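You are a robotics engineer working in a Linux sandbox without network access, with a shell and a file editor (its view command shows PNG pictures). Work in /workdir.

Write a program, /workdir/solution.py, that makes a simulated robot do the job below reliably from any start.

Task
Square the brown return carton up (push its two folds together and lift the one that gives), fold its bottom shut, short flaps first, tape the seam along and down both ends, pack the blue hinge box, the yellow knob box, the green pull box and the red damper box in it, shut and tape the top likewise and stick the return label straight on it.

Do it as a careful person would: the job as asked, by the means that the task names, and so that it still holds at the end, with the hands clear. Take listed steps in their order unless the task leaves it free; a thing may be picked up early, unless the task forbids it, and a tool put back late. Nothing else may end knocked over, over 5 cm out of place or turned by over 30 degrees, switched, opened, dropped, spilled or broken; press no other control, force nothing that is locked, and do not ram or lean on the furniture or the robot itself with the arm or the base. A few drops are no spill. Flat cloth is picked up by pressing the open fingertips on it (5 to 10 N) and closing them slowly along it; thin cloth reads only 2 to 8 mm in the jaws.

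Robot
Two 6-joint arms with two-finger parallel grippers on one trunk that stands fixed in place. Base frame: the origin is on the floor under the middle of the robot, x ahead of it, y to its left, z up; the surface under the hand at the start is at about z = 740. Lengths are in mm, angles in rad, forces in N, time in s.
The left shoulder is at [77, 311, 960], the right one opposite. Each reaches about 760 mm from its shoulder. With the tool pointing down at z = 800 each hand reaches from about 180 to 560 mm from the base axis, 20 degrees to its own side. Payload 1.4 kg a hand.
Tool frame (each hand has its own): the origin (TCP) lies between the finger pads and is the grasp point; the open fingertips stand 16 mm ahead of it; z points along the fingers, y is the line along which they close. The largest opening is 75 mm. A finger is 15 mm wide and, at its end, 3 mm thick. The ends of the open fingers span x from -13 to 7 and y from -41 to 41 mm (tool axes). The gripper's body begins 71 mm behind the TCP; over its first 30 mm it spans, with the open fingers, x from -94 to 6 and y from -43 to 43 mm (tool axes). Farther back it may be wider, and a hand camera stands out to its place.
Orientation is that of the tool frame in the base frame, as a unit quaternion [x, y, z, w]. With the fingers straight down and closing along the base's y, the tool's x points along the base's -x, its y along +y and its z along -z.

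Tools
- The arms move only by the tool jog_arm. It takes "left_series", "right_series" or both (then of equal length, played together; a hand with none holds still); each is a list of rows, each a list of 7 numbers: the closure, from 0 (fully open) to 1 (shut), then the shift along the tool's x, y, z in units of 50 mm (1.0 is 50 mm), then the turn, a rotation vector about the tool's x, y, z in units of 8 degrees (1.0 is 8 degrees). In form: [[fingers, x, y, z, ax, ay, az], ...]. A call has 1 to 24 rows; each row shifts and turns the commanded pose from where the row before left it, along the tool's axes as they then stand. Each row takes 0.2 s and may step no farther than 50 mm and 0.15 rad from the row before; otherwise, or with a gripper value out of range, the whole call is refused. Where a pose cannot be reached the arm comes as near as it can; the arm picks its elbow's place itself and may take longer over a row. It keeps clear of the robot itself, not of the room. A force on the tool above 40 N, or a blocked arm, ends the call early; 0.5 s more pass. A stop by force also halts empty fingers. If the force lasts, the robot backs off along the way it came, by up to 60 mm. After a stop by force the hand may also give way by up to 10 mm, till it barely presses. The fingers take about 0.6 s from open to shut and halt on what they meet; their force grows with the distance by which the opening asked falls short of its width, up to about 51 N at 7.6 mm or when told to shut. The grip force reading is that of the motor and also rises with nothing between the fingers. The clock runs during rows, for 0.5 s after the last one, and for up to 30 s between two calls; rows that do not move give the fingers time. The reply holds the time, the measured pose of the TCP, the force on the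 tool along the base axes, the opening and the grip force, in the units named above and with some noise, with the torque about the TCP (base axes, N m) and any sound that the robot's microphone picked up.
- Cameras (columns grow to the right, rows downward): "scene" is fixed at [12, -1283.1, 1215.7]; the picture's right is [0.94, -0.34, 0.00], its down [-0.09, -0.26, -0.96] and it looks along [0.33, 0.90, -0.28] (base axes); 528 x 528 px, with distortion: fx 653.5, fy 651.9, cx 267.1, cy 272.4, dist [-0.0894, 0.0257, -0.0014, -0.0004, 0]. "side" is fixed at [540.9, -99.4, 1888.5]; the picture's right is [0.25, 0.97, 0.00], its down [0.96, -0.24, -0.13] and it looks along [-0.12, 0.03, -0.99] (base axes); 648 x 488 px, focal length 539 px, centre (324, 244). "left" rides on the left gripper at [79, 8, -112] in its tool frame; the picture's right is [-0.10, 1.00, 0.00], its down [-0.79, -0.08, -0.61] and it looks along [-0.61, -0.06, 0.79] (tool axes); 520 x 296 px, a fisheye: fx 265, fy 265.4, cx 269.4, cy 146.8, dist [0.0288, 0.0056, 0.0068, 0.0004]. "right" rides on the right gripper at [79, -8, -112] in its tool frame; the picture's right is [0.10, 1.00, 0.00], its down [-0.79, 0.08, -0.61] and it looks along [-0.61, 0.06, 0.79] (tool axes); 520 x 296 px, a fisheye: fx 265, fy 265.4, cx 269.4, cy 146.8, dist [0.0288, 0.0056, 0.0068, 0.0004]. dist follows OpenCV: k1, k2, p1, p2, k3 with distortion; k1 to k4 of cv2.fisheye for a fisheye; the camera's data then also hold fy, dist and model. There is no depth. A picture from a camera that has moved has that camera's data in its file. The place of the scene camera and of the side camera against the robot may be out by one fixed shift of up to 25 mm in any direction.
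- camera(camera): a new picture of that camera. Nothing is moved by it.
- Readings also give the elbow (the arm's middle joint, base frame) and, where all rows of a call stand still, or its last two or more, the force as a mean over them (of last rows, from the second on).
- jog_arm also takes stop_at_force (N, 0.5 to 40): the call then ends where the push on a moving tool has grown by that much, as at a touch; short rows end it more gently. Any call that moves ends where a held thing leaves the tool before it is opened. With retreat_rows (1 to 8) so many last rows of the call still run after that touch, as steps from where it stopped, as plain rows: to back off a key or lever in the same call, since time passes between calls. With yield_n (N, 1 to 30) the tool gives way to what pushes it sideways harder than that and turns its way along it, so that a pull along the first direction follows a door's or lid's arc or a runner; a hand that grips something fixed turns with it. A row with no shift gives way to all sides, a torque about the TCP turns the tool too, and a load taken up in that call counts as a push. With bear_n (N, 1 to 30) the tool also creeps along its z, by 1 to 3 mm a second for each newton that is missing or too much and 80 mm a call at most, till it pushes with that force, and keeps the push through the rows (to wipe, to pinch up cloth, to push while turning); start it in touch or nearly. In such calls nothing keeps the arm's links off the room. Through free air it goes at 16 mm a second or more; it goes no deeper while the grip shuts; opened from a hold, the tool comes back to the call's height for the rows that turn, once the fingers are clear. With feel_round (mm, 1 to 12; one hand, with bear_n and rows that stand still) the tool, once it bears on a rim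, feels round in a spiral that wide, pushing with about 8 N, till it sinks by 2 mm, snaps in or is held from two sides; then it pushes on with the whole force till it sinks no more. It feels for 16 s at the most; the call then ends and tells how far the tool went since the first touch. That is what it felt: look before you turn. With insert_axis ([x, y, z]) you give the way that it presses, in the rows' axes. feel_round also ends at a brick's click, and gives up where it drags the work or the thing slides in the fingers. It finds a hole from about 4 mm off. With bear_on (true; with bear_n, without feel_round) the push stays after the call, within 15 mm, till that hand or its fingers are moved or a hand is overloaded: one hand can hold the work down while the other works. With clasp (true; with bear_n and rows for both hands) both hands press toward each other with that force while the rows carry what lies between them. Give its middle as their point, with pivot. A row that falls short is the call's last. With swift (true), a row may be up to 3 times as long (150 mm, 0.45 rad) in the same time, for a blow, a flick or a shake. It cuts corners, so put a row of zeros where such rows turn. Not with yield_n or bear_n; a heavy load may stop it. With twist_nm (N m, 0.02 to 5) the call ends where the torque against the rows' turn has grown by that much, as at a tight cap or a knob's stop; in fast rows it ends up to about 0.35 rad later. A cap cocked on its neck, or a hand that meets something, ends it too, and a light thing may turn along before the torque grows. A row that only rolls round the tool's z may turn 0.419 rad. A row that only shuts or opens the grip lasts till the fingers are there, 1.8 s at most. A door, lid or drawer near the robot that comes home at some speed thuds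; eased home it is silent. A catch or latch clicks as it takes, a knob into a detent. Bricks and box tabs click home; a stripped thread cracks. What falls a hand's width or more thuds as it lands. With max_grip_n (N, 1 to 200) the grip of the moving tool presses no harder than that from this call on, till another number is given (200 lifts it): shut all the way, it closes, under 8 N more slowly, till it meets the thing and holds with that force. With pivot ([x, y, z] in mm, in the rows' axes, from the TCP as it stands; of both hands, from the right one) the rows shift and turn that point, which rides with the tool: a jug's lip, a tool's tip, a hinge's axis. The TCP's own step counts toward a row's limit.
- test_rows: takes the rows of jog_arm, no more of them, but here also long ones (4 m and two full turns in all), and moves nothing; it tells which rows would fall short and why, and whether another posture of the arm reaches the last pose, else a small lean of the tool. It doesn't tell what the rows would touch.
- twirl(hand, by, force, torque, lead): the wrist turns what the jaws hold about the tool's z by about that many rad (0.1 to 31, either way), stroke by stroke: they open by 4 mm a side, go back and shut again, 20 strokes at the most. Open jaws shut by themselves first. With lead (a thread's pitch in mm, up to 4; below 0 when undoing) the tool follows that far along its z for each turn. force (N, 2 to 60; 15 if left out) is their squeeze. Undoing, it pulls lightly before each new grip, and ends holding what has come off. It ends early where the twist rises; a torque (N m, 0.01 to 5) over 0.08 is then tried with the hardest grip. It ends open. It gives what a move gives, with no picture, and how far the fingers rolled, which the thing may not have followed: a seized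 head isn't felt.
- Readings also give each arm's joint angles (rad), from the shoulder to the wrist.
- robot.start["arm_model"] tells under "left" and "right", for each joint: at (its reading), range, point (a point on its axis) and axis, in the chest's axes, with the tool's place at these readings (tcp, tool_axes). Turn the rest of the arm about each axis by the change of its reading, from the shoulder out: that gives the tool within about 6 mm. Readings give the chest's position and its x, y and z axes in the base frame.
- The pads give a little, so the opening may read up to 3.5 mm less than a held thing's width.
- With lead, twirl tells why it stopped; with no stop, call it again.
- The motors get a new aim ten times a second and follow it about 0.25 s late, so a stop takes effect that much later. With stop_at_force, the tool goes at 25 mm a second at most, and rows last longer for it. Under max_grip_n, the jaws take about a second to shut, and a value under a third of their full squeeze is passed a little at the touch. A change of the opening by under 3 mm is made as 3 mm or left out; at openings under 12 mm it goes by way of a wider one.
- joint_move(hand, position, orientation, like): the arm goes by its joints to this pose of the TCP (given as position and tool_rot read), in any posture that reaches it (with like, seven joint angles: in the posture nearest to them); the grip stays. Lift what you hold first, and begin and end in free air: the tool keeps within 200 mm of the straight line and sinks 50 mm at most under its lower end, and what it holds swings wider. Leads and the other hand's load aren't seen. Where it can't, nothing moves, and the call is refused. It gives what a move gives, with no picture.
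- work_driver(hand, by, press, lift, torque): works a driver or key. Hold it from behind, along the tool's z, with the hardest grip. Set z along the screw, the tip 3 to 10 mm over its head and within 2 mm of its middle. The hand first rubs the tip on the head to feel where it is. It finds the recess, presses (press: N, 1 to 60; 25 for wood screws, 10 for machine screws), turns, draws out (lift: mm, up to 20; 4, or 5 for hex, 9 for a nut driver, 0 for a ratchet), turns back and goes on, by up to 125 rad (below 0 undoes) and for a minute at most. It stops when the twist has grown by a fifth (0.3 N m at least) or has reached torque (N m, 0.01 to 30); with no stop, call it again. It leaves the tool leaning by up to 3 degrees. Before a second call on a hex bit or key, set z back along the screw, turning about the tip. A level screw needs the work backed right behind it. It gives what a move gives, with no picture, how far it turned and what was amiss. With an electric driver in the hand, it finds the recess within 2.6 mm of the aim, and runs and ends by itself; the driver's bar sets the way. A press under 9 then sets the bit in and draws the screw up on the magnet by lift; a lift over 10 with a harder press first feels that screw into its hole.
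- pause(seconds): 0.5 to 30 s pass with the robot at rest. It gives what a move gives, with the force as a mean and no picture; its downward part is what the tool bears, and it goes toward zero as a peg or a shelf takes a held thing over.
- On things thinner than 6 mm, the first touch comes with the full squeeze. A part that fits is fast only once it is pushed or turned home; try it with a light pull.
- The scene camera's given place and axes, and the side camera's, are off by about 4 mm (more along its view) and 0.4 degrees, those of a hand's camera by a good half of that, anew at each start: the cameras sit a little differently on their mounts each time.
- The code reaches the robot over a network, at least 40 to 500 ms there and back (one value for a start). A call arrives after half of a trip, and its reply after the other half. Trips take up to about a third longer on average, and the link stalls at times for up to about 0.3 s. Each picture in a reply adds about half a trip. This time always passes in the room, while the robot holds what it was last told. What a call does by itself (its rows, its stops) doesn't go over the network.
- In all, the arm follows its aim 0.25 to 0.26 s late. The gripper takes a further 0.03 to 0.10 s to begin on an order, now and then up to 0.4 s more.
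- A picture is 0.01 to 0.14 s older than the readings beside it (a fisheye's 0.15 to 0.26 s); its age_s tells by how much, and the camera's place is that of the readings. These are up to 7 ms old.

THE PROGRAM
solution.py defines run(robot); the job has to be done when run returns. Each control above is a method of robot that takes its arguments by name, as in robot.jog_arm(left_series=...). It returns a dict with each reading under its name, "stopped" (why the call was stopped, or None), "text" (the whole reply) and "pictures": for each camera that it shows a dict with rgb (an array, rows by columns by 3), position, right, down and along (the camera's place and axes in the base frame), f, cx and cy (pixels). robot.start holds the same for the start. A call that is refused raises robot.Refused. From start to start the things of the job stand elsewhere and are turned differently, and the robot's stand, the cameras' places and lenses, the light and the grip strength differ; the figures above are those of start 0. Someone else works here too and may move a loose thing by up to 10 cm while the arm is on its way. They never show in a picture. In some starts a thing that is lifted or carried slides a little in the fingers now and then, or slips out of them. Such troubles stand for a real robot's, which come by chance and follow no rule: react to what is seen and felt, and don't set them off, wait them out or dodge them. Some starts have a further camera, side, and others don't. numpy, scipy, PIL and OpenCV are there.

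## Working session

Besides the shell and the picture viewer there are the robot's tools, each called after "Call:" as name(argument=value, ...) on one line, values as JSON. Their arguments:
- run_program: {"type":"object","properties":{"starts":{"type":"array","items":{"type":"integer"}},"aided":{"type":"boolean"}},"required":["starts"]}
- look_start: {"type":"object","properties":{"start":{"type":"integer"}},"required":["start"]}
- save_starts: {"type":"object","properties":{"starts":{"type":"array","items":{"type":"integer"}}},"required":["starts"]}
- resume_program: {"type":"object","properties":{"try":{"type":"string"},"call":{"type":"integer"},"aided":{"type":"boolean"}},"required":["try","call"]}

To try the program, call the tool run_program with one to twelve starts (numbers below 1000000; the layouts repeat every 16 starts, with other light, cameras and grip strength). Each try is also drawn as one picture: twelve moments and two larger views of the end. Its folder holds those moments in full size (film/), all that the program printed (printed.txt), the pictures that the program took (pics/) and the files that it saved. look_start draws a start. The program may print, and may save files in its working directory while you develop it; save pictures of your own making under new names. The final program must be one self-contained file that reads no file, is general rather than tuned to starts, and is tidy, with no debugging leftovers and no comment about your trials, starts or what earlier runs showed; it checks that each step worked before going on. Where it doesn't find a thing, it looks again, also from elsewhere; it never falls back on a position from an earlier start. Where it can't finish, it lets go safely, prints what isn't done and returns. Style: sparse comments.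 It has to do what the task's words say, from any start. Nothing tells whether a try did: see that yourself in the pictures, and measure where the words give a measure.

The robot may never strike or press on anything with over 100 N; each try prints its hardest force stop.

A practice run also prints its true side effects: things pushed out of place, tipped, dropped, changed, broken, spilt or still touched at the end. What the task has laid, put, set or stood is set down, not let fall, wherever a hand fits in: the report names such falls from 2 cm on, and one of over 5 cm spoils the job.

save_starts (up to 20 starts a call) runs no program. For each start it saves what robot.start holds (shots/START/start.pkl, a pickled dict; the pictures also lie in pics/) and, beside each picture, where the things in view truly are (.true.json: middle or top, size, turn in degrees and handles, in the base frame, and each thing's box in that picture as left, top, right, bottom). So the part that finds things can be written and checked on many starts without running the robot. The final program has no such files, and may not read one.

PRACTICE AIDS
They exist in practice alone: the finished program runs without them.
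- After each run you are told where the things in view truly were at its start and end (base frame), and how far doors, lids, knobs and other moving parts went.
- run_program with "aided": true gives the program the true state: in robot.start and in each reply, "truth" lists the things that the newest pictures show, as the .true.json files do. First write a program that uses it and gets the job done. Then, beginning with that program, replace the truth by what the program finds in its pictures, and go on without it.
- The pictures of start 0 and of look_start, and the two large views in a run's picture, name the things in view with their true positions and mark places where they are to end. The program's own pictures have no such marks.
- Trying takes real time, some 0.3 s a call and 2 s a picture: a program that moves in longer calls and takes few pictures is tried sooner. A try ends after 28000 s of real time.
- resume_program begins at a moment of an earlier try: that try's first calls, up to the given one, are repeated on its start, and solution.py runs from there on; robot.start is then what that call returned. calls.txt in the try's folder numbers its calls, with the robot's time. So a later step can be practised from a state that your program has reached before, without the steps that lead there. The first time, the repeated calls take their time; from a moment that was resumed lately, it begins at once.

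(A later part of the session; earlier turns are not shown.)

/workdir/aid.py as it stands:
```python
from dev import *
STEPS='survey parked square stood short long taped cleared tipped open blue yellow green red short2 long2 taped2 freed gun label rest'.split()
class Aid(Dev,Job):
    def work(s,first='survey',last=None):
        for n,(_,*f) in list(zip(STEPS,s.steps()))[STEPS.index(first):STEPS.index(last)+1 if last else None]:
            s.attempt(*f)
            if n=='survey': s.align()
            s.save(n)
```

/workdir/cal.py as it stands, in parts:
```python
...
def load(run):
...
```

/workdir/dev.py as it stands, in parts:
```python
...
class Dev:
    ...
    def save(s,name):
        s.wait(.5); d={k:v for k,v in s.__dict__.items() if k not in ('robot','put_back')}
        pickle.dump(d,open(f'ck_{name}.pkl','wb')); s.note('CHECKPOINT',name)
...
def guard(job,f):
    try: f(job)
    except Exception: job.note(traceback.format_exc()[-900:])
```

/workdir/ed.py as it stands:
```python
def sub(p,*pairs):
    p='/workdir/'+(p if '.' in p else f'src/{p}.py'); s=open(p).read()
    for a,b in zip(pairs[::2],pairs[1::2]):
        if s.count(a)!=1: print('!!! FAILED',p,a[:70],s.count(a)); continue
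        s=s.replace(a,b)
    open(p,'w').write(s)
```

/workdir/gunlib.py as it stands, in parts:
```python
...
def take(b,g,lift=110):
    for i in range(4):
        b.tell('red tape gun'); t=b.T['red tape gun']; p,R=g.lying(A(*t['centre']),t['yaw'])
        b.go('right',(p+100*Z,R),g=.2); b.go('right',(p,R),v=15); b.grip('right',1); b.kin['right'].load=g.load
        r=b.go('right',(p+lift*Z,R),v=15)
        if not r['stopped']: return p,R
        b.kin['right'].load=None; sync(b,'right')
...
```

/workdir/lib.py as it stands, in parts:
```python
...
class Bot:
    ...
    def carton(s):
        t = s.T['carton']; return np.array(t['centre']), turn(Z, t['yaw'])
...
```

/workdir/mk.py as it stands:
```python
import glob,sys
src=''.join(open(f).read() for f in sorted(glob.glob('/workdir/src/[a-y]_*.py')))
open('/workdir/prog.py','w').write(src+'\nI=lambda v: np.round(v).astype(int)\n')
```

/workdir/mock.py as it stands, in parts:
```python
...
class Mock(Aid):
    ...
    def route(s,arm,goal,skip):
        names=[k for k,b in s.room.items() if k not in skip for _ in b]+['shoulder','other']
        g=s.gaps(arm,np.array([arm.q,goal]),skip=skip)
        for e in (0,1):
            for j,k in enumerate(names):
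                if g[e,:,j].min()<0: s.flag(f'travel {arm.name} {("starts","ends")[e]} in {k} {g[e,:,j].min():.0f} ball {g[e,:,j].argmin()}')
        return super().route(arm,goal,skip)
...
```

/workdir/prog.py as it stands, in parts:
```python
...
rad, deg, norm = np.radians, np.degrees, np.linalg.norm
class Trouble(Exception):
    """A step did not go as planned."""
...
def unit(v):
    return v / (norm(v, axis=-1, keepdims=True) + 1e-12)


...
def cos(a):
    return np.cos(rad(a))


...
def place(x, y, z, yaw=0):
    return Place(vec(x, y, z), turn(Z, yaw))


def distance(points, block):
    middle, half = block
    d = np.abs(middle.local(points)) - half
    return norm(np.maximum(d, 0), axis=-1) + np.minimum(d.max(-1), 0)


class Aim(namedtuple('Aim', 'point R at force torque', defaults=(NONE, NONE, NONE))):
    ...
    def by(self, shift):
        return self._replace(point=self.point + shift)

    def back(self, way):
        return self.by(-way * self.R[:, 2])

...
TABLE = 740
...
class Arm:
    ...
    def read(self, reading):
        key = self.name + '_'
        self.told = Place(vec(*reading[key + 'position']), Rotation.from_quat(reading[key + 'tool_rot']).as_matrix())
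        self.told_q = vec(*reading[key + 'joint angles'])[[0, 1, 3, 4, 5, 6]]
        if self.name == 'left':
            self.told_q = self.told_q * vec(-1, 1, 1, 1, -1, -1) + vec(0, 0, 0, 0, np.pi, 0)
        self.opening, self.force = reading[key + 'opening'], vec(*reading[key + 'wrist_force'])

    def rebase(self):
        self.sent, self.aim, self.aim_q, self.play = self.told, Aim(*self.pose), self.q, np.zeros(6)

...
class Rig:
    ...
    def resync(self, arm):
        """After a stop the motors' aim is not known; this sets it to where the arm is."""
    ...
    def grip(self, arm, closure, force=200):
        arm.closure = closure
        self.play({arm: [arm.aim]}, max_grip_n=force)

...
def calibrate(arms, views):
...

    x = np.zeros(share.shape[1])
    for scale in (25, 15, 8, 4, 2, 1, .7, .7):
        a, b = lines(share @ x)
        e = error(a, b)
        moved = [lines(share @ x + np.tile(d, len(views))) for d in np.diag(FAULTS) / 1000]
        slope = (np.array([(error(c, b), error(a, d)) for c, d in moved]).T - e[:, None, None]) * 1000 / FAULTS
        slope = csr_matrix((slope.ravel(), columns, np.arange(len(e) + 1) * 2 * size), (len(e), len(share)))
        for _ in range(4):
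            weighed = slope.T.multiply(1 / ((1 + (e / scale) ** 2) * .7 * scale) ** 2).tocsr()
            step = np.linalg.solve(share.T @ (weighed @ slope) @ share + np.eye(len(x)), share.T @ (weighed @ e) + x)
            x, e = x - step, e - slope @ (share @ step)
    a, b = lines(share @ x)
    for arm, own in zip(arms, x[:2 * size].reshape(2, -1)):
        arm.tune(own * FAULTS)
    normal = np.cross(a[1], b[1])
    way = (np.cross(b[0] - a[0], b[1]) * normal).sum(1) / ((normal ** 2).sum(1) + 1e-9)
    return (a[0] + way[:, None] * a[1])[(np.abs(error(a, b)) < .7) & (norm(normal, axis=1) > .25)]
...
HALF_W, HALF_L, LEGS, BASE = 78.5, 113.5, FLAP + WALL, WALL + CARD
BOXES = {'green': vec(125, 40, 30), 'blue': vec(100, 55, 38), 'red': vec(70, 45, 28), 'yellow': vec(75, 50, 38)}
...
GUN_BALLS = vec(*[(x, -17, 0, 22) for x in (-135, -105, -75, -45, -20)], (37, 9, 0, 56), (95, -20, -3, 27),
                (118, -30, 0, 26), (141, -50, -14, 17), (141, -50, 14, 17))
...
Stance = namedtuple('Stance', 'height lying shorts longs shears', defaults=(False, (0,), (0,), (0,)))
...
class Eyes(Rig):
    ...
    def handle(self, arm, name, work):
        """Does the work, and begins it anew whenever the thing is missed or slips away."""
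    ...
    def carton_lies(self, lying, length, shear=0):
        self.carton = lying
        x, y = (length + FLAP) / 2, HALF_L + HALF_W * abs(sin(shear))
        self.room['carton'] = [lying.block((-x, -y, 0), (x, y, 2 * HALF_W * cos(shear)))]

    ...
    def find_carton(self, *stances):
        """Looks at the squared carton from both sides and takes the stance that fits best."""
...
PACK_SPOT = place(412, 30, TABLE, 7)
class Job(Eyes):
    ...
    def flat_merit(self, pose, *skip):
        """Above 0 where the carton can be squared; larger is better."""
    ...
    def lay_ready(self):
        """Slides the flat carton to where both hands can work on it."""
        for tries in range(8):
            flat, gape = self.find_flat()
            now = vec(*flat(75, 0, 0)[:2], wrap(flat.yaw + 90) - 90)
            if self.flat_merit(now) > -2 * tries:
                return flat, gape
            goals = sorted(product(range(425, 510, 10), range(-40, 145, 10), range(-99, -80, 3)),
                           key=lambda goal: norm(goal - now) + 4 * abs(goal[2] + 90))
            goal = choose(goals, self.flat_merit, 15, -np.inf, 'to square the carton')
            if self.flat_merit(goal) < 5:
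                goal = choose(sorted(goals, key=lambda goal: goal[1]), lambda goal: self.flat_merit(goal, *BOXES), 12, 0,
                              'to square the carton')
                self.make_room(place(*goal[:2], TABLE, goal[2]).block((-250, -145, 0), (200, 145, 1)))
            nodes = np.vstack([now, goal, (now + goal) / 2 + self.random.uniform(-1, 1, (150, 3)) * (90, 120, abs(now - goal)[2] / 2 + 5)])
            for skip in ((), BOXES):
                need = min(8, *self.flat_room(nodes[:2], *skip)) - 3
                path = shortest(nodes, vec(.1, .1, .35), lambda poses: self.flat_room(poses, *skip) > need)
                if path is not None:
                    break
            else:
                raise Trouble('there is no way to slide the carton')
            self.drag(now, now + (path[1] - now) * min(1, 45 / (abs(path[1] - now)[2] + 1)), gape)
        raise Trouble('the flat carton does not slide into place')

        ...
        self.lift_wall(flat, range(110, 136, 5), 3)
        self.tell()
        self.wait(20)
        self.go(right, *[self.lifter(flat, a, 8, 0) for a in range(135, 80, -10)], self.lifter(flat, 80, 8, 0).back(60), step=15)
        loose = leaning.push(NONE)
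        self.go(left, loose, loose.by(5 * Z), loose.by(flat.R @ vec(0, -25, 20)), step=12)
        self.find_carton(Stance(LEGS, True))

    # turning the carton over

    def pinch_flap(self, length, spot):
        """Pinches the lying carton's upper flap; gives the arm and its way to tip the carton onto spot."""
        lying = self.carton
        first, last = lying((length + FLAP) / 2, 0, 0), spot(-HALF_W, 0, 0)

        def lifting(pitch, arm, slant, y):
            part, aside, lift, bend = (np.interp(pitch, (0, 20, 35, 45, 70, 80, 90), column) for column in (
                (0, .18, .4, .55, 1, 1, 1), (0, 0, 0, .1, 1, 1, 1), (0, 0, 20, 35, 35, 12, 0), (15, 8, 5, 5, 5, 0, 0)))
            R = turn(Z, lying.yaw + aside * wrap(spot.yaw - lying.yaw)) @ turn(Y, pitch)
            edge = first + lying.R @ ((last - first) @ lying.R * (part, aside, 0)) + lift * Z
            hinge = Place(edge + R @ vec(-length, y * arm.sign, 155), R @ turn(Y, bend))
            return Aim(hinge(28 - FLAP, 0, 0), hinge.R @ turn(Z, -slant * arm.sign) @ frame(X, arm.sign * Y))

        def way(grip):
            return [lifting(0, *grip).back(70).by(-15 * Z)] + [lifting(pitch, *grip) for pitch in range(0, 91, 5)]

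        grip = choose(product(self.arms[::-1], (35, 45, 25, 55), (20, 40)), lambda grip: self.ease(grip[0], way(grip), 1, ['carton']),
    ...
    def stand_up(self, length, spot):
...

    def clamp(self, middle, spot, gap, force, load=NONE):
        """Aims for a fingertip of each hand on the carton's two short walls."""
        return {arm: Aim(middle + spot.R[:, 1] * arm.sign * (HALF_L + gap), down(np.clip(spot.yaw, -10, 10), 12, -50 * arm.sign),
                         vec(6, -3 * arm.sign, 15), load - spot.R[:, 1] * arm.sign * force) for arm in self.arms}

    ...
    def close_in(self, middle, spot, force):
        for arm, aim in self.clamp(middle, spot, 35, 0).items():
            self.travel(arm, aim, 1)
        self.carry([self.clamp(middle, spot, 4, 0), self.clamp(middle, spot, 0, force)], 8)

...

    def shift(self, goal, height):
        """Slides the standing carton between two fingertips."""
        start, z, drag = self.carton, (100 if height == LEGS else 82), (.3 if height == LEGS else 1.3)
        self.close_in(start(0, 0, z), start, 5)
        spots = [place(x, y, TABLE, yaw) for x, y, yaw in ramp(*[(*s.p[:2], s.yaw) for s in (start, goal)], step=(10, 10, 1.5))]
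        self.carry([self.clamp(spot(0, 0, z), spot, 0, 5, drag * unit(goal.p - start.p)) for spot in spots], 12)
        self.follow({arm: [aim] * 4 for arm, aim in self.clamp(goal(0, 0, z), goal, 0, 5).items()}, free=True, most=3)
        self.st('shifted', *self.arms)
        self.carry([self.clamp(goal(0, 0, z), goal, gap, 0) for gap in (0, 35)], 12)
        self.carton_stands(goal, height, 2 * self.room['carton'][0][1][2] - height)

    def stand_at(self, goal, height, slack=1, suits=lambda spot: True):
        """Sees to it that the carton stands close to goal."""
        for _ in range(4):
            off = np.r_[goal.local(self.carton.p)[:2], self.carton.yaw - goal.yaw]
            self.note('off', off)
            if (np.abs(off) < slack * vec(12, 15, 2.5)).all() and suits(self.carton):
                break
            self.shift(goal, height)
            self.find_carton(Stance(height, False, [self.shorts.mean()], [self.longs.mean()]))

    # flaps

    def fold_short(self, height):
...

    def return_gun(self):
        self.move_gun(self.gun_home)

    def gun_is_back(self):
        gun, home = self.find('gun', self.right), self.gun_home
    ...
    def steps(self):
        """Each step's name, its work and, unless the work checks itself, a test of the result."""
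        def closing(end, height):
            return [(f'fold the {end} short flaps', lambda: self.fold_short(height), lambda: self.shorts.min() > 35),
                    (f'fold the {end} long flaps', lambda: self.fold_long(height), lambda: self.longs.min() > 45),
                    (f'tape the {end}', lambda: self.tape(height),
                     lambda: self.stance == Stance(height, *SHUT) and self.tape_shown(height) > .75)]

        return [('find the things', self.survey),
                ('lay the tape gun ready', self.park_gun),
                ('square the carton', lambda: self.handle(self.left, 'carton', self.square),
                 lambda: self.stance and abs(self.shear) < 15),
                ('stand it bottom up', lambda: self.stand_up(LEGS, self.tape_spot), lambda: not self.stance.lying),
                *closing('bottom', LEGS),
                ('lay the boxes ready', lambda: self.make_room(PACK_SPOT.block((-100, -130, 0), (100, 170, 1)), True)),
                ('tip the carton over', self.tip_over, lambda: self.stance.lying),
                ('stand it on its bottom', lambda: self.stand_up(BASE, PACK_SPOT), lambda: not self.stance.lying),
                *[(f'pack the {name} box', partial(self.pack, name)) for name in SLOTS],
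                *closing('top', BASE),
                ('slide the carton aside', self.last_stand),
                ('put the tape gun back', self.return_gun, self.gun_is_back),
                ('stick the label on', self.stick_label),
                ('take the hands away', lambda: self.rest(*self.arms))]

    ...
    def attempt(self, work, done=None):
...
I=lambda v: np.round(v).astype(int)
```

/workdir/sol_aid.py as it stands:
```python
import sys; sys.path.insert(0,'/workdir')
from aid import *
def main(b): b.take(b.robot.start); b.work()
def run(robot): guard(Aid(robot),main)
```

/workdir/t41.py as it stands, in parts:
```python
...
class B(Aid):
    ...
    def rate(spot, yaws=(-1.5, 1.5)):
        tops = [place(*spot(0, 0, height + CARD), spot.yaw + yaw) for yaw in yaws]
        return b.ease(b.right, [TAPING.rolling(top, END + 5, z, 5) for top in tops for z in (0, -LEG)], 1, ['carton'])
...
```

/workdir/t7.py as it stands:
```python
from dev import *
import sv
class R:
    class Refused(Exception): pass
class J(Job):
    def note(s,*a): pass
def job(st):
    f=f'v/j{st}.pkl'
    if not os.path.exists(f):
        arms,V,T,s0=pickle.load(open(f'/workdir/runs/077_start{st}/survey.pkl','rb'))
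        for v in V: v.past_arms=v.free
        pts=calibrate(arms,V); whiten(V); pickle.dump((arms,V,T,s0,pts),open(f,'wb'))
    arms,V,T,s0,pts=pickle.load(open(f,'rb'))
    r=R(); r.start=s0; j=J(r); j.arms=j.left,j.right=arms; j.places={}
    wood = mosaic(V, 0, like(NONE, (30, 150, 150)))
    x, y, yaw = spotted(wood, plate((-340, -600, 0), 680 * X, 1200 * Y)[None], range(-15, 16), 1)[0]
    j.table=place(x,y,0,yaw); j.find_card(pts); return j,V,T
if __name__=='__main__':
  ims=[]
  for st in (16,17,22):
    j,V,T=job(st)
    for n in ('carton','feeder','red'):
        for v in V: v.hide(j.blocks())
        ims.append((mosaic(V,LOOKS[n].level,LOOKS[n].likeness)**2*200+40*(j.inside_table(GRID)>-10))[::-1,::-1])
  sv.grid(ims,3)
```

```bash
cd /workdir; python3 - <<'E'
from ed import sub
sub('h_job',"""            return [lifting(0, *grip).back(70).by(-15 * Z)] + [lifting(pitch, *grip) for pitch in range(0, 91, 5)]
""","""            outside = lifting(0, *grip).back(20 + 50 / cos(grip[1])).by(-17 * Z)
            return [outside] + [lifting(pitch, *grip) for pitch in range(0, 91, 5)]
""",
"""        start, z, drag = self.carton, (100 if height == LEGS else 82), (.3 if height == LEGS else 1.3)
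        self.close_in(start(0, 0, z), start, 5)
""","""        start = self.carton
        z, squeeze, drag = (100, 5, .3) if height == LEGS else (82, 9 + 2 * tries, 1.3)
        self.close_in(start(0, 0, z), start, squeeze)
""",
"spot, 0, 5, drag * unit(goal.p - start.p))","spot, 0, squeeze, drag * unit(goal.p - start.p))",
"self.clamp(goal(0, 0, z), goal, 0, 5).items()","self.clamp(goal(0, 0, z), goal, 0, squeeze).items()",
"def shift(self, goal, height):","def shift(self, goal, height, tries):",
"""        for _ in range(4):
            off = np.r_""","""        for tries in range(4):
            off = np.r_""",
"self.shift(goal, height)\n","self.shift(goal, height, tries)\n",
"""    def clamp(self, middle""","""    def stand_bottom_up(self):
        if not self.is_square():
            self.handle(self.left, 'carton', self.square)
        self.stand_up(LEGS, self.tape_spot)

    def clamp(self, middle""",
"""    # turning the carton over
""","""    def is_square(self):
        return self.stance and self.shear > -6.5

    # turning the carton over
""")
sub('m_work',"""('square the carton', lambda: self.handle(self.left, 'carton', self.square),
                 lambda: self.stance and abs(self.shear) < 15),
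                ('stand it bottom up', lambda: self.stand_up(LEGS, self.tape_spot), lambda: not self.stance.lying),""",
"""('square the carton', lambda: self.handle(self.left, 'carton', self.square), lambda: self.stance and abs(self.shear) < 15),
                ('stand it bottom up', self.stand_bottom_up, lambda: not self.stance.lying),""")
sub('i_tape',"""    def return_gun(self):
""","""    def return_gun(self):
        if (distance(self.gun_home(GUN_BALLS[:, :3]), self.room['carton'][0]) - GUN_BALLS[:, 3]).min() < 0:
            raise Trouble('the carton stands in the gun\\'s place')
""")
E
cat ed.py; python3 mk.py; sed -i 's/if g\[e,:,j\].min()<0: s.flag/if g[e,:,j].min()<float(os.environ.get("G",0)): s.flag/' mock.py; sed -n 60,100p mock.py; G=8 ./mm parked rest 1 4 | cut -c1-150 | head -70
```

```text
def sub(p,*pairs):
    p='/workdir/'+(p if '.' in p else f'src/{p}.py'); s=open(p).read()
    for a,b in zip(pairs[::2],pairs[1::2]):
        if s.count(a)!=1: print('!!! FAILED',p,a[:70],s.count(a)); continue
        s=s.replace(a,b)
    open(p,'w').write(s)
    def find_label(s,v,spot,droop=0): return spot
    def pinch_flap(s,*a):
        r=super().pinch_flap(*a); r[0].opening=3; return r
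    def take_box(s,n,*a): s.left.opening=BOXES[n][1]; return super().take_box(n,*a)
    def rake(s,n,b):
        super().rake(n,b); s.enter(n,Place(s.left.aim.point*(1,1,0)+b.p*Z-40*unit((b.p-s.left.base)*(1,1,0)),b.R))
if __name__=='__main__':
    for lay in map(int,sys.argv[3:]):
        print('layout',lay); m=Mock(lay); m.verbose=int(os.environ.get('V',1))
        try: m.work(sys.argv[1],sys.argv[2])
        except Trouble as e: print('   TROUBLE',e,[f.name for f in traceback.extract_tb(sys.exc_info()[2])][2:5])
layout 1
 find_carton:49 travel right starts in carton 3 ball 11
 find_carton:49 travel right starts in carton 4 ball 11
 lay_box:1935 travel left starts in carton 4 ball 34
 lay_label:2150 travel right ends in carton 7 ball 39
layout 4
 find_carton:49 travel right starts in carton 3 ball 11
 find_carton:49 travel right starts in carton 4 ball 11
 lay_box:1935 travel left starts in carton 6 ball 34
 start_tape:1816 travel right ends in feeder 7 ball 41
 lay_label:2150 travel right ends in carton 7 ball 36
```

```bash
cd /workdir; python3 - <<'E'
from ed import sub
sub('h_job',"""    def is_square(self):
        return self.stance and self.shear > -6.5

""","","        if not self.is_square():\n","        if self.shear < -6.5:\n")
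E
python3 mk.py; cat > t45.py <<'E'
from t41 import *
import prog
class Stop(Exception): pass
def rated(b,length,spot):
    res={}
    def ch(options,rate,enough,least,what):
        options=list(options); v=[rate(o) for o in options]; i=next((i for i,x in enumerate(v) if x>=enough),int(np.argmax(v)))
        res.update(g=(options[i][0].name[0],*options[i][1:]),v=round(v[i])); raise Stop
    old=prog.choose; prog.choose=ch
    try: b.pinch_flap(length,spot)
    except Stop: pass
    prog.choose=old
    return res['g'],res['v']
if __name__=='__main__':
  for name,L in (('square',LEGS),('tipped',BASE)):
    out=[]
    for f in sorted(glob.glob(f'runs/1[012]*/ck_{name}.pkl')):
        if int(f[5:8])<104: continue
        b=B(f); g,v=rated(b,L,b.tape_spot if L==LEGS else PACK_SPOT); out.append((v,g,*I(b.carton.p[:2]).tolist(),round(b.carton.yaw)))
    print(name,*sorted(out)[:14],sep='\n')
E
python3 t45.py
```

```text
square
(3, ('r', 25, 40), 475, 24, 9)
(3, ('r', 45, 20), 475, 90, -4)
(4, ('r', 55, 20), 475, 94, -2)
(10, ('r', 55, 20), 502, 154, -5)
(10, ('r', 55, 20), 512, 130, 0)
(12, ('r', 45, 20), 452, 77, -9)
(12, ('r', 55, 20), 515, 131, 0)
(14, ('r', 45, 20), 471, 96, -2)
(15, ('r', 45, 20), 474, 82, 0)
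(17, ('r', 35, 20), 469, 31, -1)
(17, ('r', 45, 20), 484, 208, -3)
(18, ('r', 45, 20), 479, 207, -3)
(18, ('r', 45, 20), 480, 76, -3)
(18, ('r', 45, 20), 481, 209, -3)
tipped
(16, ('r', 55, 20), 473, -81, 7)
(16, ('r', 55, 20), 476, -84, 7)
(16, ('r', 55, 40), 474, -59, 7)
(17, ('r', 55, 20), 472, -60, 9)
(18, ('r', 55, 20), 470, -81, 8)
(19, ('r', 55, 20), 473, -82, 9)
(20, ('r', 55, 20), 472, -79, 9)
(20, ('r', 55, 20), 475, -45, 10)
(22, ('l', 35, 20), 402, -95, 10)
(23, ('r', 55, 20), 472, -83, 9)
(48, ('l', 35, 20), 468, -80, 5)
(49, ('l', 35, 20), 470, -86, 7)
(50, ('l', 35, 20), 473, -89, 11)
(51, ('l', 35, 20), 468, -85, 7)
```

```bash
cd /workdir; cat > t46.py <<'E'
from t45 import *
b=B('runs/118_start85/ck_square.pkl')
for n in BOXES: b.room.pop(n,None)
for yaw in (-12,0,12):
  print('yaw',yaw)
  for x in (430,445,460,475,490,505,520):
    row=[]
    for y in (15,50,85,120,155,190,225):
        b.carton_lies(place(x,y,TABLE,yaw),LEGS); g,v=rated(b,LEGS,b.tape_spot); row.append(f'{g[0]}{g[1]}:{v:<4}')
    print(x,*row)
E
python3 t46.py > v/new.txt; sed -i 's|.back(20 + 50 / cos(grip\[1\]))|.back(70)|' prog.py; python3 t46.py > v/old.txt; python3 mk.py; paste v/old.txt v/new.txt
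```

```text
yaw -12	yaw -12
430 r45:19   r45:19   r45:19   r45:19   r45:19   r45:19   r45:19  	430 r45:16   r45:19   r45:19   r45:19   r45:19   r45:19   r45:19  
445 r45:19   r45:19   r45:19   r45:19   r45:19   r45:19   r45:19  	445 r45:17   r45:19   r45:19   r45:19   r45:19   r45:19   r45:19  
460 r45:19   r45:19   r45:19   r45:19   r45:19   r45:19   r45:19  	460 r45:19   r45:19   r45:19   r45:19   r45:19   r45:19   r45:19  
475 r45:19   r45:19   r45:19   r45:19   r45:19   r45:19   r45:19  	475 r45:18   r45:19   r45:19   r45:19   r45:19   r45:19   r45:19  
490 r45:19   r45:19   r45:19   r45:19   r45:19   r45:19   r45:19  	490 r45:18   r45:19   r45:19   r45:19   r45:19   r45:19   r45:19  
505 r45:19   r45:19   r45:19   r45:19   r45:19   r45:19   r45:19  	505 r45:19   r45:19   r45:19   r45:19   r45:19   r45:19   r45:19  
520 r45:19   r45:19   r45:19   r45:19   r45:19   r45:19   r45:19  	520 r45:19   r45:19   r45:19   r45:19   r45:19   r45:19   r45:19  
yaw 0	yaw 0
430 r35:6    r35:6    r45:16   r45:19   r45:19   r45:19   r45:19  	430 r35:6    r35:6    r45:14   r45:19   r45:19   r45:19   r45:19  
445 r35:6    r35:6    r45:16   r45:19   r45:19   r45:19   r45:19  	445 r35:6    r35:6    r45:14   r45:19   r45:19   r45:19   r45:19  
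460 r35:6    r45:7    r45:17   r45:19   r45:19   r45:19   r45:19  	460 r35:6    r35:6    r45:15   r45:19   r45:19   r45:19   r45:19  
475 r35:6    r45:9    r45:19   r45:19   r45:19   r45:19   r45:19  	475 r35:6    r45:6    r45:16   r45:19   r45:19   r45:19   r45:19  
490 r35:6    r45:11   r45:19   r45:19   r45:19   r45:19   r45:19  	490 r35:6    r45:8    r45:18   r45:19   r45:19   r45:19   r45:19  
505 r35:6    r45:14   r45:19   r45:19   r45:19   r45:19   r45:19  	505 r35:6    r45:11   r45:19   r45:19   r45:19   r45:19   r45:19  
520 l45:10   r45:16   r45:19   r45:19   r45:19   r45:19   r45:19  	520 l45:7    r45:13   r45:19   r45:19   r45:19   r45:19   r45:19  
yaw 12	yaw 12
430 l45:10   r35:5    r35:6    r45:11   r45:19   r45:19   r45:19  	430 l45:3    r35:1    r35:6    r45:8    r45:17   r45:19   r45:19  
445 l45:12   r35:6    r35:6    r45:13   r45:19   r45:19   r45:19  	445 l45:5    r35:4    r35:6    r45:10   r45:19   r45:19   r45:19  
460 l45:12   r35:6    r45:7    r45:15   r45:19   r45:19   r45:19  	460 l45:7    r35:6    r35:6    r45:12   r45:19   r45:19   r45:19  
475 l45:12   r35:6    r45:11   r45:18   r45:19   r45:19   r45:19  	475 l45:10   r35:6    r45:8    r45:15   r45:19   r45:19   r45:19  
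490 l45:12   r45:8    r45:14   r45:19   r45:19   r45:19   r45:19  	490 l45:12   r55:11   r45:12   r45:18   r45:19   r45:19   r45:19  
505 r55:17   r55:13   r45:18   r45:19   r45:19   r45:19   r45:19  	505 r55:17   r55:17   r45:15   r45:19   r45:19   r45:19   r45:19  
520 r55:18   r45:17   r45:19   r45:19   r45:19   r45:19   r45:19  	520 r55:24   r45:15   r45:19   r45:19   r45:19   r45:19   r45:19  
```

```bash
cd /workdir; cat > solution.py <<'E'
import sys; sys.path.insert(0,'/workdir')
from aid import *
def main(b):
    b.load('129_start97','square'); b.take(b.robot.start)
    for a in b.arms: a.read(b.robot.start); a.rebase(); a.adrift=True
    for a in b.arms: b.resync(a)
    b.find_carton(Stance(LEGS),Stance(LEGS,True)); b.save('sheared')
    b.work('stood','long')
def run(robot): guard(Aid(robot),main)
E
```

```text
(no output)
```

Call:
resume_program(try="122_start97", call=253, aided=true)

```text
start 97: the program ran to its end; ended at 801 s after 207 calls; force stops 0; side effects: none; picture: runs/131_start97/film.png
truly, at the start (base frame, mm): blue hinge box middle [502.0, 345.0, 759.0], turned 64.0 degrees; brown return carton inside top [464.0, 156.0, 818.0], turned -93.0 degrees; yellow knob box middle [750.0, 413.0, 759.0], turned 97.0 degrees; green pull box middle [523.0, 512.0, 755.0], turned -48.0 degrees; red damper box middle [682.0, 186.0, 754.0], turned 134.0 degrees; return label middle [572.0, -398.0, 815.0], turned -61.0 degrees; brown return carton back bottom flap middle [413.0, 9.0, 751.0], turned to 0.0 degrees (shut 90.0, open 0.0); brown return carton right bottom flap middle [416.0, -27.0, 744.0], turned to -0.0 degrees (shut 90.0, open 0.0); brown return carton front bottom flap middle [420.0, 158.0, 742.0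], turned to 0.0 degrees (shut 90.0, open 0.0); brown return carton back wall middle [502.0, 5.0, 751.0], turned to 178.0 degrees (shut 90.0, open 0.0); brown return carton right wall middle [501.0, -31.0, 744.0], turned to 2.0 degrees (shut 90.0, open 0.0); brown return carton left bottom flap middle [425.0, 193.0, 748.0], turned to 0.0 degrees (shut 90.0, open 0.0); brown return carton left wall middle [510.0, 189.0, 748.0], turned to 2.0 degrees (shut 90.0, open 0.0); brown return carton right top flap middle [585.0, -34.0, 744.0], turned to -0.0 degrees (shut 90.0, open 0.0); brown return carton back top flap middle [591.0, 1.0, 751.0], turned to 0.0 degrees (shut 90.0, open 0.0); red tape gun middle [567.0, -196.0, 769.0], turned 2.0 degrees
truly, at the end (base frame, mm): brown return carton middle [515.0, 125.0, 742.0], turned -81.0 degrees; blue hinge box middle [502.0, 345.0, 759.0], turned 64.0 degrees; brown return carton inside top [471.0, 118.0, 818.0], turned -81.0 degrees; yellow knob box middle [750.0, 413.0, 759.0], turned 97.0 degrees; green pull box middle [523.0, 512.0, 755.0], turned -48.0 degrees; red damper box middle [697.0, 188.0, 754.0], turned 120.0 degrees; return label middle [572.0, -398.0, 815.0], turned -61.0 degrees; brown return carton back bottom flap middle [433.0, 78.0, 891.0], turned to 1.5 degrees (shut 90.0, open 0.0); brown return carton back wall middle [521.0, 92.0, 892.0], turned to 102.8 degrees (shut 90.0, open 0.0); brown return carton right bottom flap middle [452.0, -15.0, 816.0], turned to 1.4 degrees (shut 90.0, open 0.0); brown return carton left bottom flap middle [416.0, 205.0, 817.0], turned to 0.1 degrees (shut 90.0, open 0.0); brown return carton right wall middle [536.0, -2.0, 816.0], turned to 77.2 degrees (shut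 90.0, open 0.0); brown return carton front bottom flap middle [428.0, 111.0, 742.0], turned to 1.0 degrees (shut 90.0, open 0.0); brown return carton back top flap middle [608.0, 107.0, 892.0], turned to 0.0 degrees (shut 90.0, open 0.0); brown return carton left wall middle [500.0, 219.0, 817.0], turned to 77.2 degrees (shut 90.0, open 0.0); brown return carton right top flap middle [620.0, 12.0, 816.0], turned to -0.0 degrees (shut 90.0, open 0.0)
truly, parts that move: brown return carton back bottom flap turns from 90 (shut) to 0 (open) degrees: 0 at the start, 0 to 1.5 on the way, 1.5 at the end; brown return carton right bottom flap turns from 90 (shut) to 0 (open) degrees: -0 at the start, -0 to 1.4 on the way, 1.4 at the end; brown return carton front bottom flap turns from 90 (shut) to 0 (open) degrees: 0 at the start, 0 to 1 on the way, 1 at the end; brown return carton back wall turns from 90 (shut) to 0 (open) degrees: 178 at the start, 102.8 to 178 on the way, 102.8 at the end; brown return carton right wall turns from 90 (shut) to 0 (open) degrees: 2 at the start, 2 to 77.2 on the way, 77.2 at the end; brown return carton left bottom flap turns from 90 (shut) to 0 (open) degrees: 0 at the start, 0 to 0.1 on the way, 0.1 at the end; brown return carton left wall turns from 90 (shut) to 0 (open) degrees: 2 at the start, 2 to 77.2 on the way, 77.2 at the end; brown return carton right top flap turns from 90 (shut) to 0 (open) degrees: -0 at the start, -0 to -0 on the way, -0 at the end
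```

```bash
cd /workdir; cp final.py solution.py; sed 's/  */ /g' runs/131*/log.txt | cut -c1-140
```

```text
[294 464s] shell [517 111 9 -12 5 1 -3 3] err [ 0 -2 0 0 5 1 -3 3] q64
[295 475s] CHECKPOINT sheared
[315 507s] shell [517 113 10 -13 4 0 -3 2] err [ 1 0 0 0 4 0 -3 2] q64
[316 519s] TROUBLE a place is out of the left arm's reach ['stand_bottom_up', 'handle', 'square', 'lay_ready', 'drag', 'travel']
[341 555s] shell [517 113 10 -13 4 2 -1 2] err [ 0 0 1 0 4 2 -1 2] q66
[341 555s] AGAIN a place is out of the left arm's reach
[361 594s] shell [517 112 10 -13 3 1 -1 3] err [ 0 -1 0 0 3 1 -1 3] q69
[362 606s] TROUBLE a place is out of the left arm's reach ['stand_bottom_up', 'handle', 'square', 'lay_ready', 'drag', 'travel']
[387 637s] shell [517 113 10 -12 4 1 -2 3] err [ 0 -1 0 1 4 1 -2 3] q65
[387 637s] AGAIN a place is out of the left arm's reach
[407 676s] shell [517 113 10 -13 5 1 -1 2] err [ 0 -1 0 0 5 1 -1 2] q69
[408 687s] TROUBLE a place is out of the left arm's reach ['stand_bottom_up', 'handle', 'square', 'lay_ready', 'drag', 'travel']
[433 722s] shell [517 113 10 -13 4 1 -1 3] err [ 0 0 0 0 4 1 -1 3] q69
[433 722s] AGAIN a place is out of the left arm's reach
[453 756s] shell [516 113 10 -13 4 1 -2 3] err [ 0 -1 1 0 4 1 -2 3] q70
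[454 767s] TROUBLE a place is out of the left arm's reach ['stand_bottom_up', 'handle', 'square', 'lay_ready', 'drag', 'travel']
[479 801s] shell [516 113 10 -12 4 1 -1 2] err [ 0 0 1 0 4 1 -1 2] q67
[479 801s] AGAIN a place is out of the left arm's reach
[479 801s] Traceback (most recent call last):
 File "/workdir/dev.py", line 87, in guard
 try: f(job)
 ~^^^^^
 File "solution.py", line 8, in main
 b.work('stood','long')
 ~~~~~~^^^^^^^^^^^^^^^^
 File "/workdir/aid.py", line 6, in work
 s.attempt(*f)
 ~~~~~~~~~^^^^
 File "/workdir/prog.py", line 2263, in attempt
 raise Trouble(reason)
prog.Trouble: a place is out of the left arm's reach
```

```bash
cd /workdir; python3 - <<'E'
from ed import sub
sub('h_job',"            if self.flat_merit(now) > -2 * tries:\n","            if gape > 45 or self.flat_merit(now) > -2 * tries:\n",
"""        if self.shear < -6.5:
            self.handle(self.left, 'carton', self.square)
""","""        """ + '"""A carton that leans is first squared once more, or its flaps would jam."""' + """
        if self.shear < -6.5:
            with suppress(Trouble):
                self.attempt(partial(self.handle, self.left, 'carton', self.square))
""")
E
python3 mk.py; cat > solution.py <<'E'
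import sys; sys.path.insert(0,'/workdir')
from aid import *
def main(b):
    b.load('129_start97','square'); b.take(b.robot.start)
    for a in b.arms: a.read(b.robot.start); a.rebase(); a.adrift=True
    for a in b.arms: b.resync(a)
    b.find_carton(Stance(LEGS),Stance(LEGS,True)); b.save('sheared')
    b.work('stood','long')
def run(robot): guard(Aid(robot),main)
E
```

```text
(no output)
```

Call:
resume_program(try="122_start97", call=253, aided=true)

```text
start 97: the program ran to its end; ended at 845 s after 209 calls; force stops 0; side effects: none; picture: runs/132_start97/film.png
truly, at the start (base frame, mm): blue hinge box middle [502.0, 345.0, 759.0], turned 64.0 degrees; brown return carton inside top [464.0, 156.0, 818.0], turned -93.0 degrees; yellow knob box middle [750.0, 413.0, 759.0], turned 97.0 degrees; green pull box middle [523.0, 512.0, 755.0], turned -48.0 degrees; red damper box middle [682.0, 186.0, 754.0], turned 134.0 degrees; return label middle [572.0, -398.0, 815.0], turned -61.0 degrees; brown return carton back bottom flap middle [413.0, 9.0, 751.0], turned to 0.0 degrees (shut 90.0, open 0.0); brown return carton right bottom flap middle [416.0, -27.0, 744.0], turned to -0.0 degrees (shut 90.0, open 0.0); brown return carton front bottom flap middle [420.0, 158.0, 742.0], turned to 0.0 degrees (shut 90.0, open 0.0); brown return carton back wall middle [502.0, 5.0, 751.0], turned to 178.0 degrees (shut 90.0, open 0.0); brown return carton right wall middle [501.0, -31.0, 744.0], turned to 2.0 degrees (shut 90.0, open 0.0); brown return carton left bottom flap middle [425.0, 193.0, 748.0], turned to 0.0 degrees (shut 90.0, open 0.0); brown return carton left wall middle [510.0, 189.0, 748.0], turned to 2.0 degrees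 (shut 90.0, open 0.0); brown return carton right top flap middle [585.0, -34.0, 744.0], turned to -0.0 degrees (shut 90.0, open 0.0); brown return carton back top flap middle [591.0, 1.0, 751.0], turned to 0.0 degrees (shut 90.0, open 0.0); red tape gun middle [567.0, -196.0, 769.0], turned 2.0 degrees
truly, at the end (base frame, mm): brown return carton middle [361.0, -98.0, 866.0], turned -83.0 degrees; blue hinge box middle [502.0, 345.0, 759.0], turned 64.0 degrees; yellow knob box middle [750.0, 413.0, 759.0], turned 97.0 degrees; green pull box middle [523.0, 512.0, 755.0], turned -48.0 degrees; red damper box middle [697.0, 188.0, 754.0], turned 120.0 degrees; return label middle [572.0, -398.0, 815.0], turned -61.0 degrees; brown return carton right bottom flap middle [445.0, -160.0, 911.0], turned to 93.7 degrees (shut 90.0, open 0.0); brown return carton front bottom flap middle [392.0, -94.0, 940.0], turned to 53.3 degrees (shut 90.0, open 0.0); brown return carton right wall middle [451.0, -198.0, 866.0], turned to 91.6 degrees (shut 90.0, open 0.0); brown return carton back bottom flap middle [483.0, -79.0, 940.0], turned to 53.1 degrees (shut 90.0, open 0.0); brown return carton left bottom flap middle [430.0, -13.0, 911.0], turned to 93.8 degrees (shut 90.0, open 0.0); brown return carton back wall middle [513.0, -75.0, 866.0], turned to 88.4 degrees (shut 90.0, open 0.0); brown return carton right top flap middle [451.0, -198.0, 782.0], turned to 0.0 degrees (shut 90.0, open 0.0); brown return carton front top flap middle [363.0, -98.0, 778.0], turned to 1.9 degrees (shut 90.0, open 0.0); brown return carton left wall middle [424.0, 25.0, 866.0], turned to 91.6 degrees (shut 90.0, open 0.0); red tape gun middle [361.0, -410.0, 769.0], turned -79.0 degrees
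truly, parts that move: brown return carton back bottom flap turns from 90 (shut) to 0 (open) degrees: 0 at the start, -9.9 to 90.4 on the way, 53.1 at the end; brown return carton right bottom flap turns from 90 (shut) to 0 (open) degrees: -0 at the start, -0 to 154.3 on the way, 93.7 at the end; brown return carton front bottom flap turns from 90 (shut) to 0 (open) degrees: 0 at the start, 0 to 90.5 on the way, 53.3 at the end; brown return carton back wall turns from 90 (shut) to 0 (open) degrees: 178 at the start, 45 to 178 on the way, 88.4 at the end; brown return carton right wall turns from 90 (shut) to 0 (open) degrees: 2 at the start, 2 to 135 on the way, 91.6 at the end; brown return carton left bottom flap turns from 90 (shut) to 0 (open) degrees: 0 at the start, 0 to 154.4 on the way, 93.8 at the end; brown return carton left wall turns from 90 (shut) to 0 (open) degrees: 2 at the start, 2 to 135 on the way, 91.6 at the end; brown return carton right top flap turns from 90 (shut) to 0 (open) degrees: -0 at the start, -0 to -0 on the way, 0 at the end
```

```bash
cd /workdir; cp final.py solution.py; sed 's/  */ /g' runs/132*/log.txt | cut -c1-140
```

```text
[294 464s] shell [516 112 9 -12 4 1 -2 3] err [ 0 -2 0 0 4 1 -2 3] q63
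[295 476s] CHECKPOINT sheared
[315 508s] shell [517 113 10 -13 3 1 -3 2] err [ 0 0 0 0 3 1 -3 2] q63
[323 533s] pin free 9.541000335435797
[324 535s] ledge 3.0169627017111225
[327 541s] pin 72.03991813055015 0.0
[328 542s] pin 92.03991813055015 0.0
[330 547s] pin 110 -0.1
[331 548s] pin 130 -0.1
[332 548s] carton [514 130 742] yaw -81 tilt 0 | bb 2 lw 135 rb 2 rw 135
[355 604s] shell [524 135 10 2 0 2 -1 2] err [ 0 0 1 -1 0 2 -1 2] q69
[359 617s] pinched r [433 100 912] miss [-1 -1 -4] [-1 1 0] F [1 0 0] o 3
[383 662s] shell [437 -80 6 0 4 3 -2 2] err [ 1 0 -1 1 3 3 -2 1] q81
[384 672s] CHECKPOINT stood
[384 672s] off [4.5 4.3 0.8]
[389 687s] short l [425 2 862] miss [ 4 -3 -1] [-1 -1 0] F [ 2 -6 5] o 0
[389 687s] short r [ 443 -162 862] miss [ 3 2 -1] [1 0 0] F [-2 6 3] o 0
[390 687s] carton [360 -86 866] yaw -85 tilt 90 | ft 1 lb 154 lw 90 rb 154 rw 90
[394 717s] carton [360 -86 866] yaw -85 tilt 90 | ft 1 lb 94 lw 90 rb 94 rw 90
[414 745s] shell [438 -79 6 -1 4 98 -1 58] err [ 2 -1 1 -1 4 4 -1 -36] q76
[415 748s] CHECKPOINT short
[415 748s] off [5.3 5.7 1.5]
[423 761s] astride l [497 -6 914] miss [-1 0 2] [0 0 0] F [ 0 -1 -2] o 26
[423 761s] astride r [346 -44 975] miss [3 0 0] [0 0 0] F [-2 -1 0] o 0
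[424 761s] carton [360 -86 867] yaw -84 tilt 90 | fb 1 lb 94 lw 90 rb 94 rw 90
[443 776s] near l [501 -5 917] miss [-5 -1 -1] [ 0 1 -1] F [ 1 1 -1] o 26
[443 776s] near r [423 -72 922] miss [-3 1 -1] [0 1 0] F [2 0 7] o 0
[444 776s] carton [373 -98 866] yaw -80 tilt 90 | bt 2 fb 90 lb 94 lw 92 rb 94 rw 92
[449 785s] carton [357 -94 866] yaw -83 tilt 90 | bb 68 fb 90 ft 6 lb 94 lw 92 rb 94 rw 92
[451 789s] rolled l [476 4 953] miss [1 0 4] [ 0 -1 0] F [-1 0 -2] o 22
[452 789s] carton [358 -94 866] yaw -83 tilt 90 | bb 33 fb 90 ft 6 lb 94 lw 92 rb 94 rw 92
[455 796s] far l [450 -29 919] miss [-1 -4 2] [-1 0 0] F [ 1 0 10] o 0
[455 796s] far r [422 -71 920] miss [-2 0 1] [-1 0 0] F [ 1 0 16] o 0
[456 796s] carton [355 -95 866] yaw -83 tilt 90 | bb 90 fb 90 ft 7 lb 94 lw 92 rb 94 rw 92
[460 811s] carton [361 -94 866] yaw -83 tilt 90 | bb 53 fb 53 ft 2 lb 94 lw 92 rb 94 rw 92
[480 842s] shell [439 -83 8 1 57 97 53 97] err [ 2 -1 0 -1 4 3 0 3] q62
[481 845s] CHECKPOINT long
```

```bash
cd /workdir; python3 - <<'E'
from ed import sub
sub('h_job',"""            self.find_carton(Stance(height, False, [self.shorts.mean()], [self.longs.mean()]))
""","""            self.find_carton(Stance(height, False, [self.shorts.mean()], [self.longs.mean()]))
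        if norm(goal.p - self.carton.p) > 40:
            raise Trouble('the carton does not slide into place')
""")
E
python3 mk.py && ./mm parked rest 4 10 | cut -c1-150; cp sol_aid.py solution.py
```

```text
layout 4
layout 10
```

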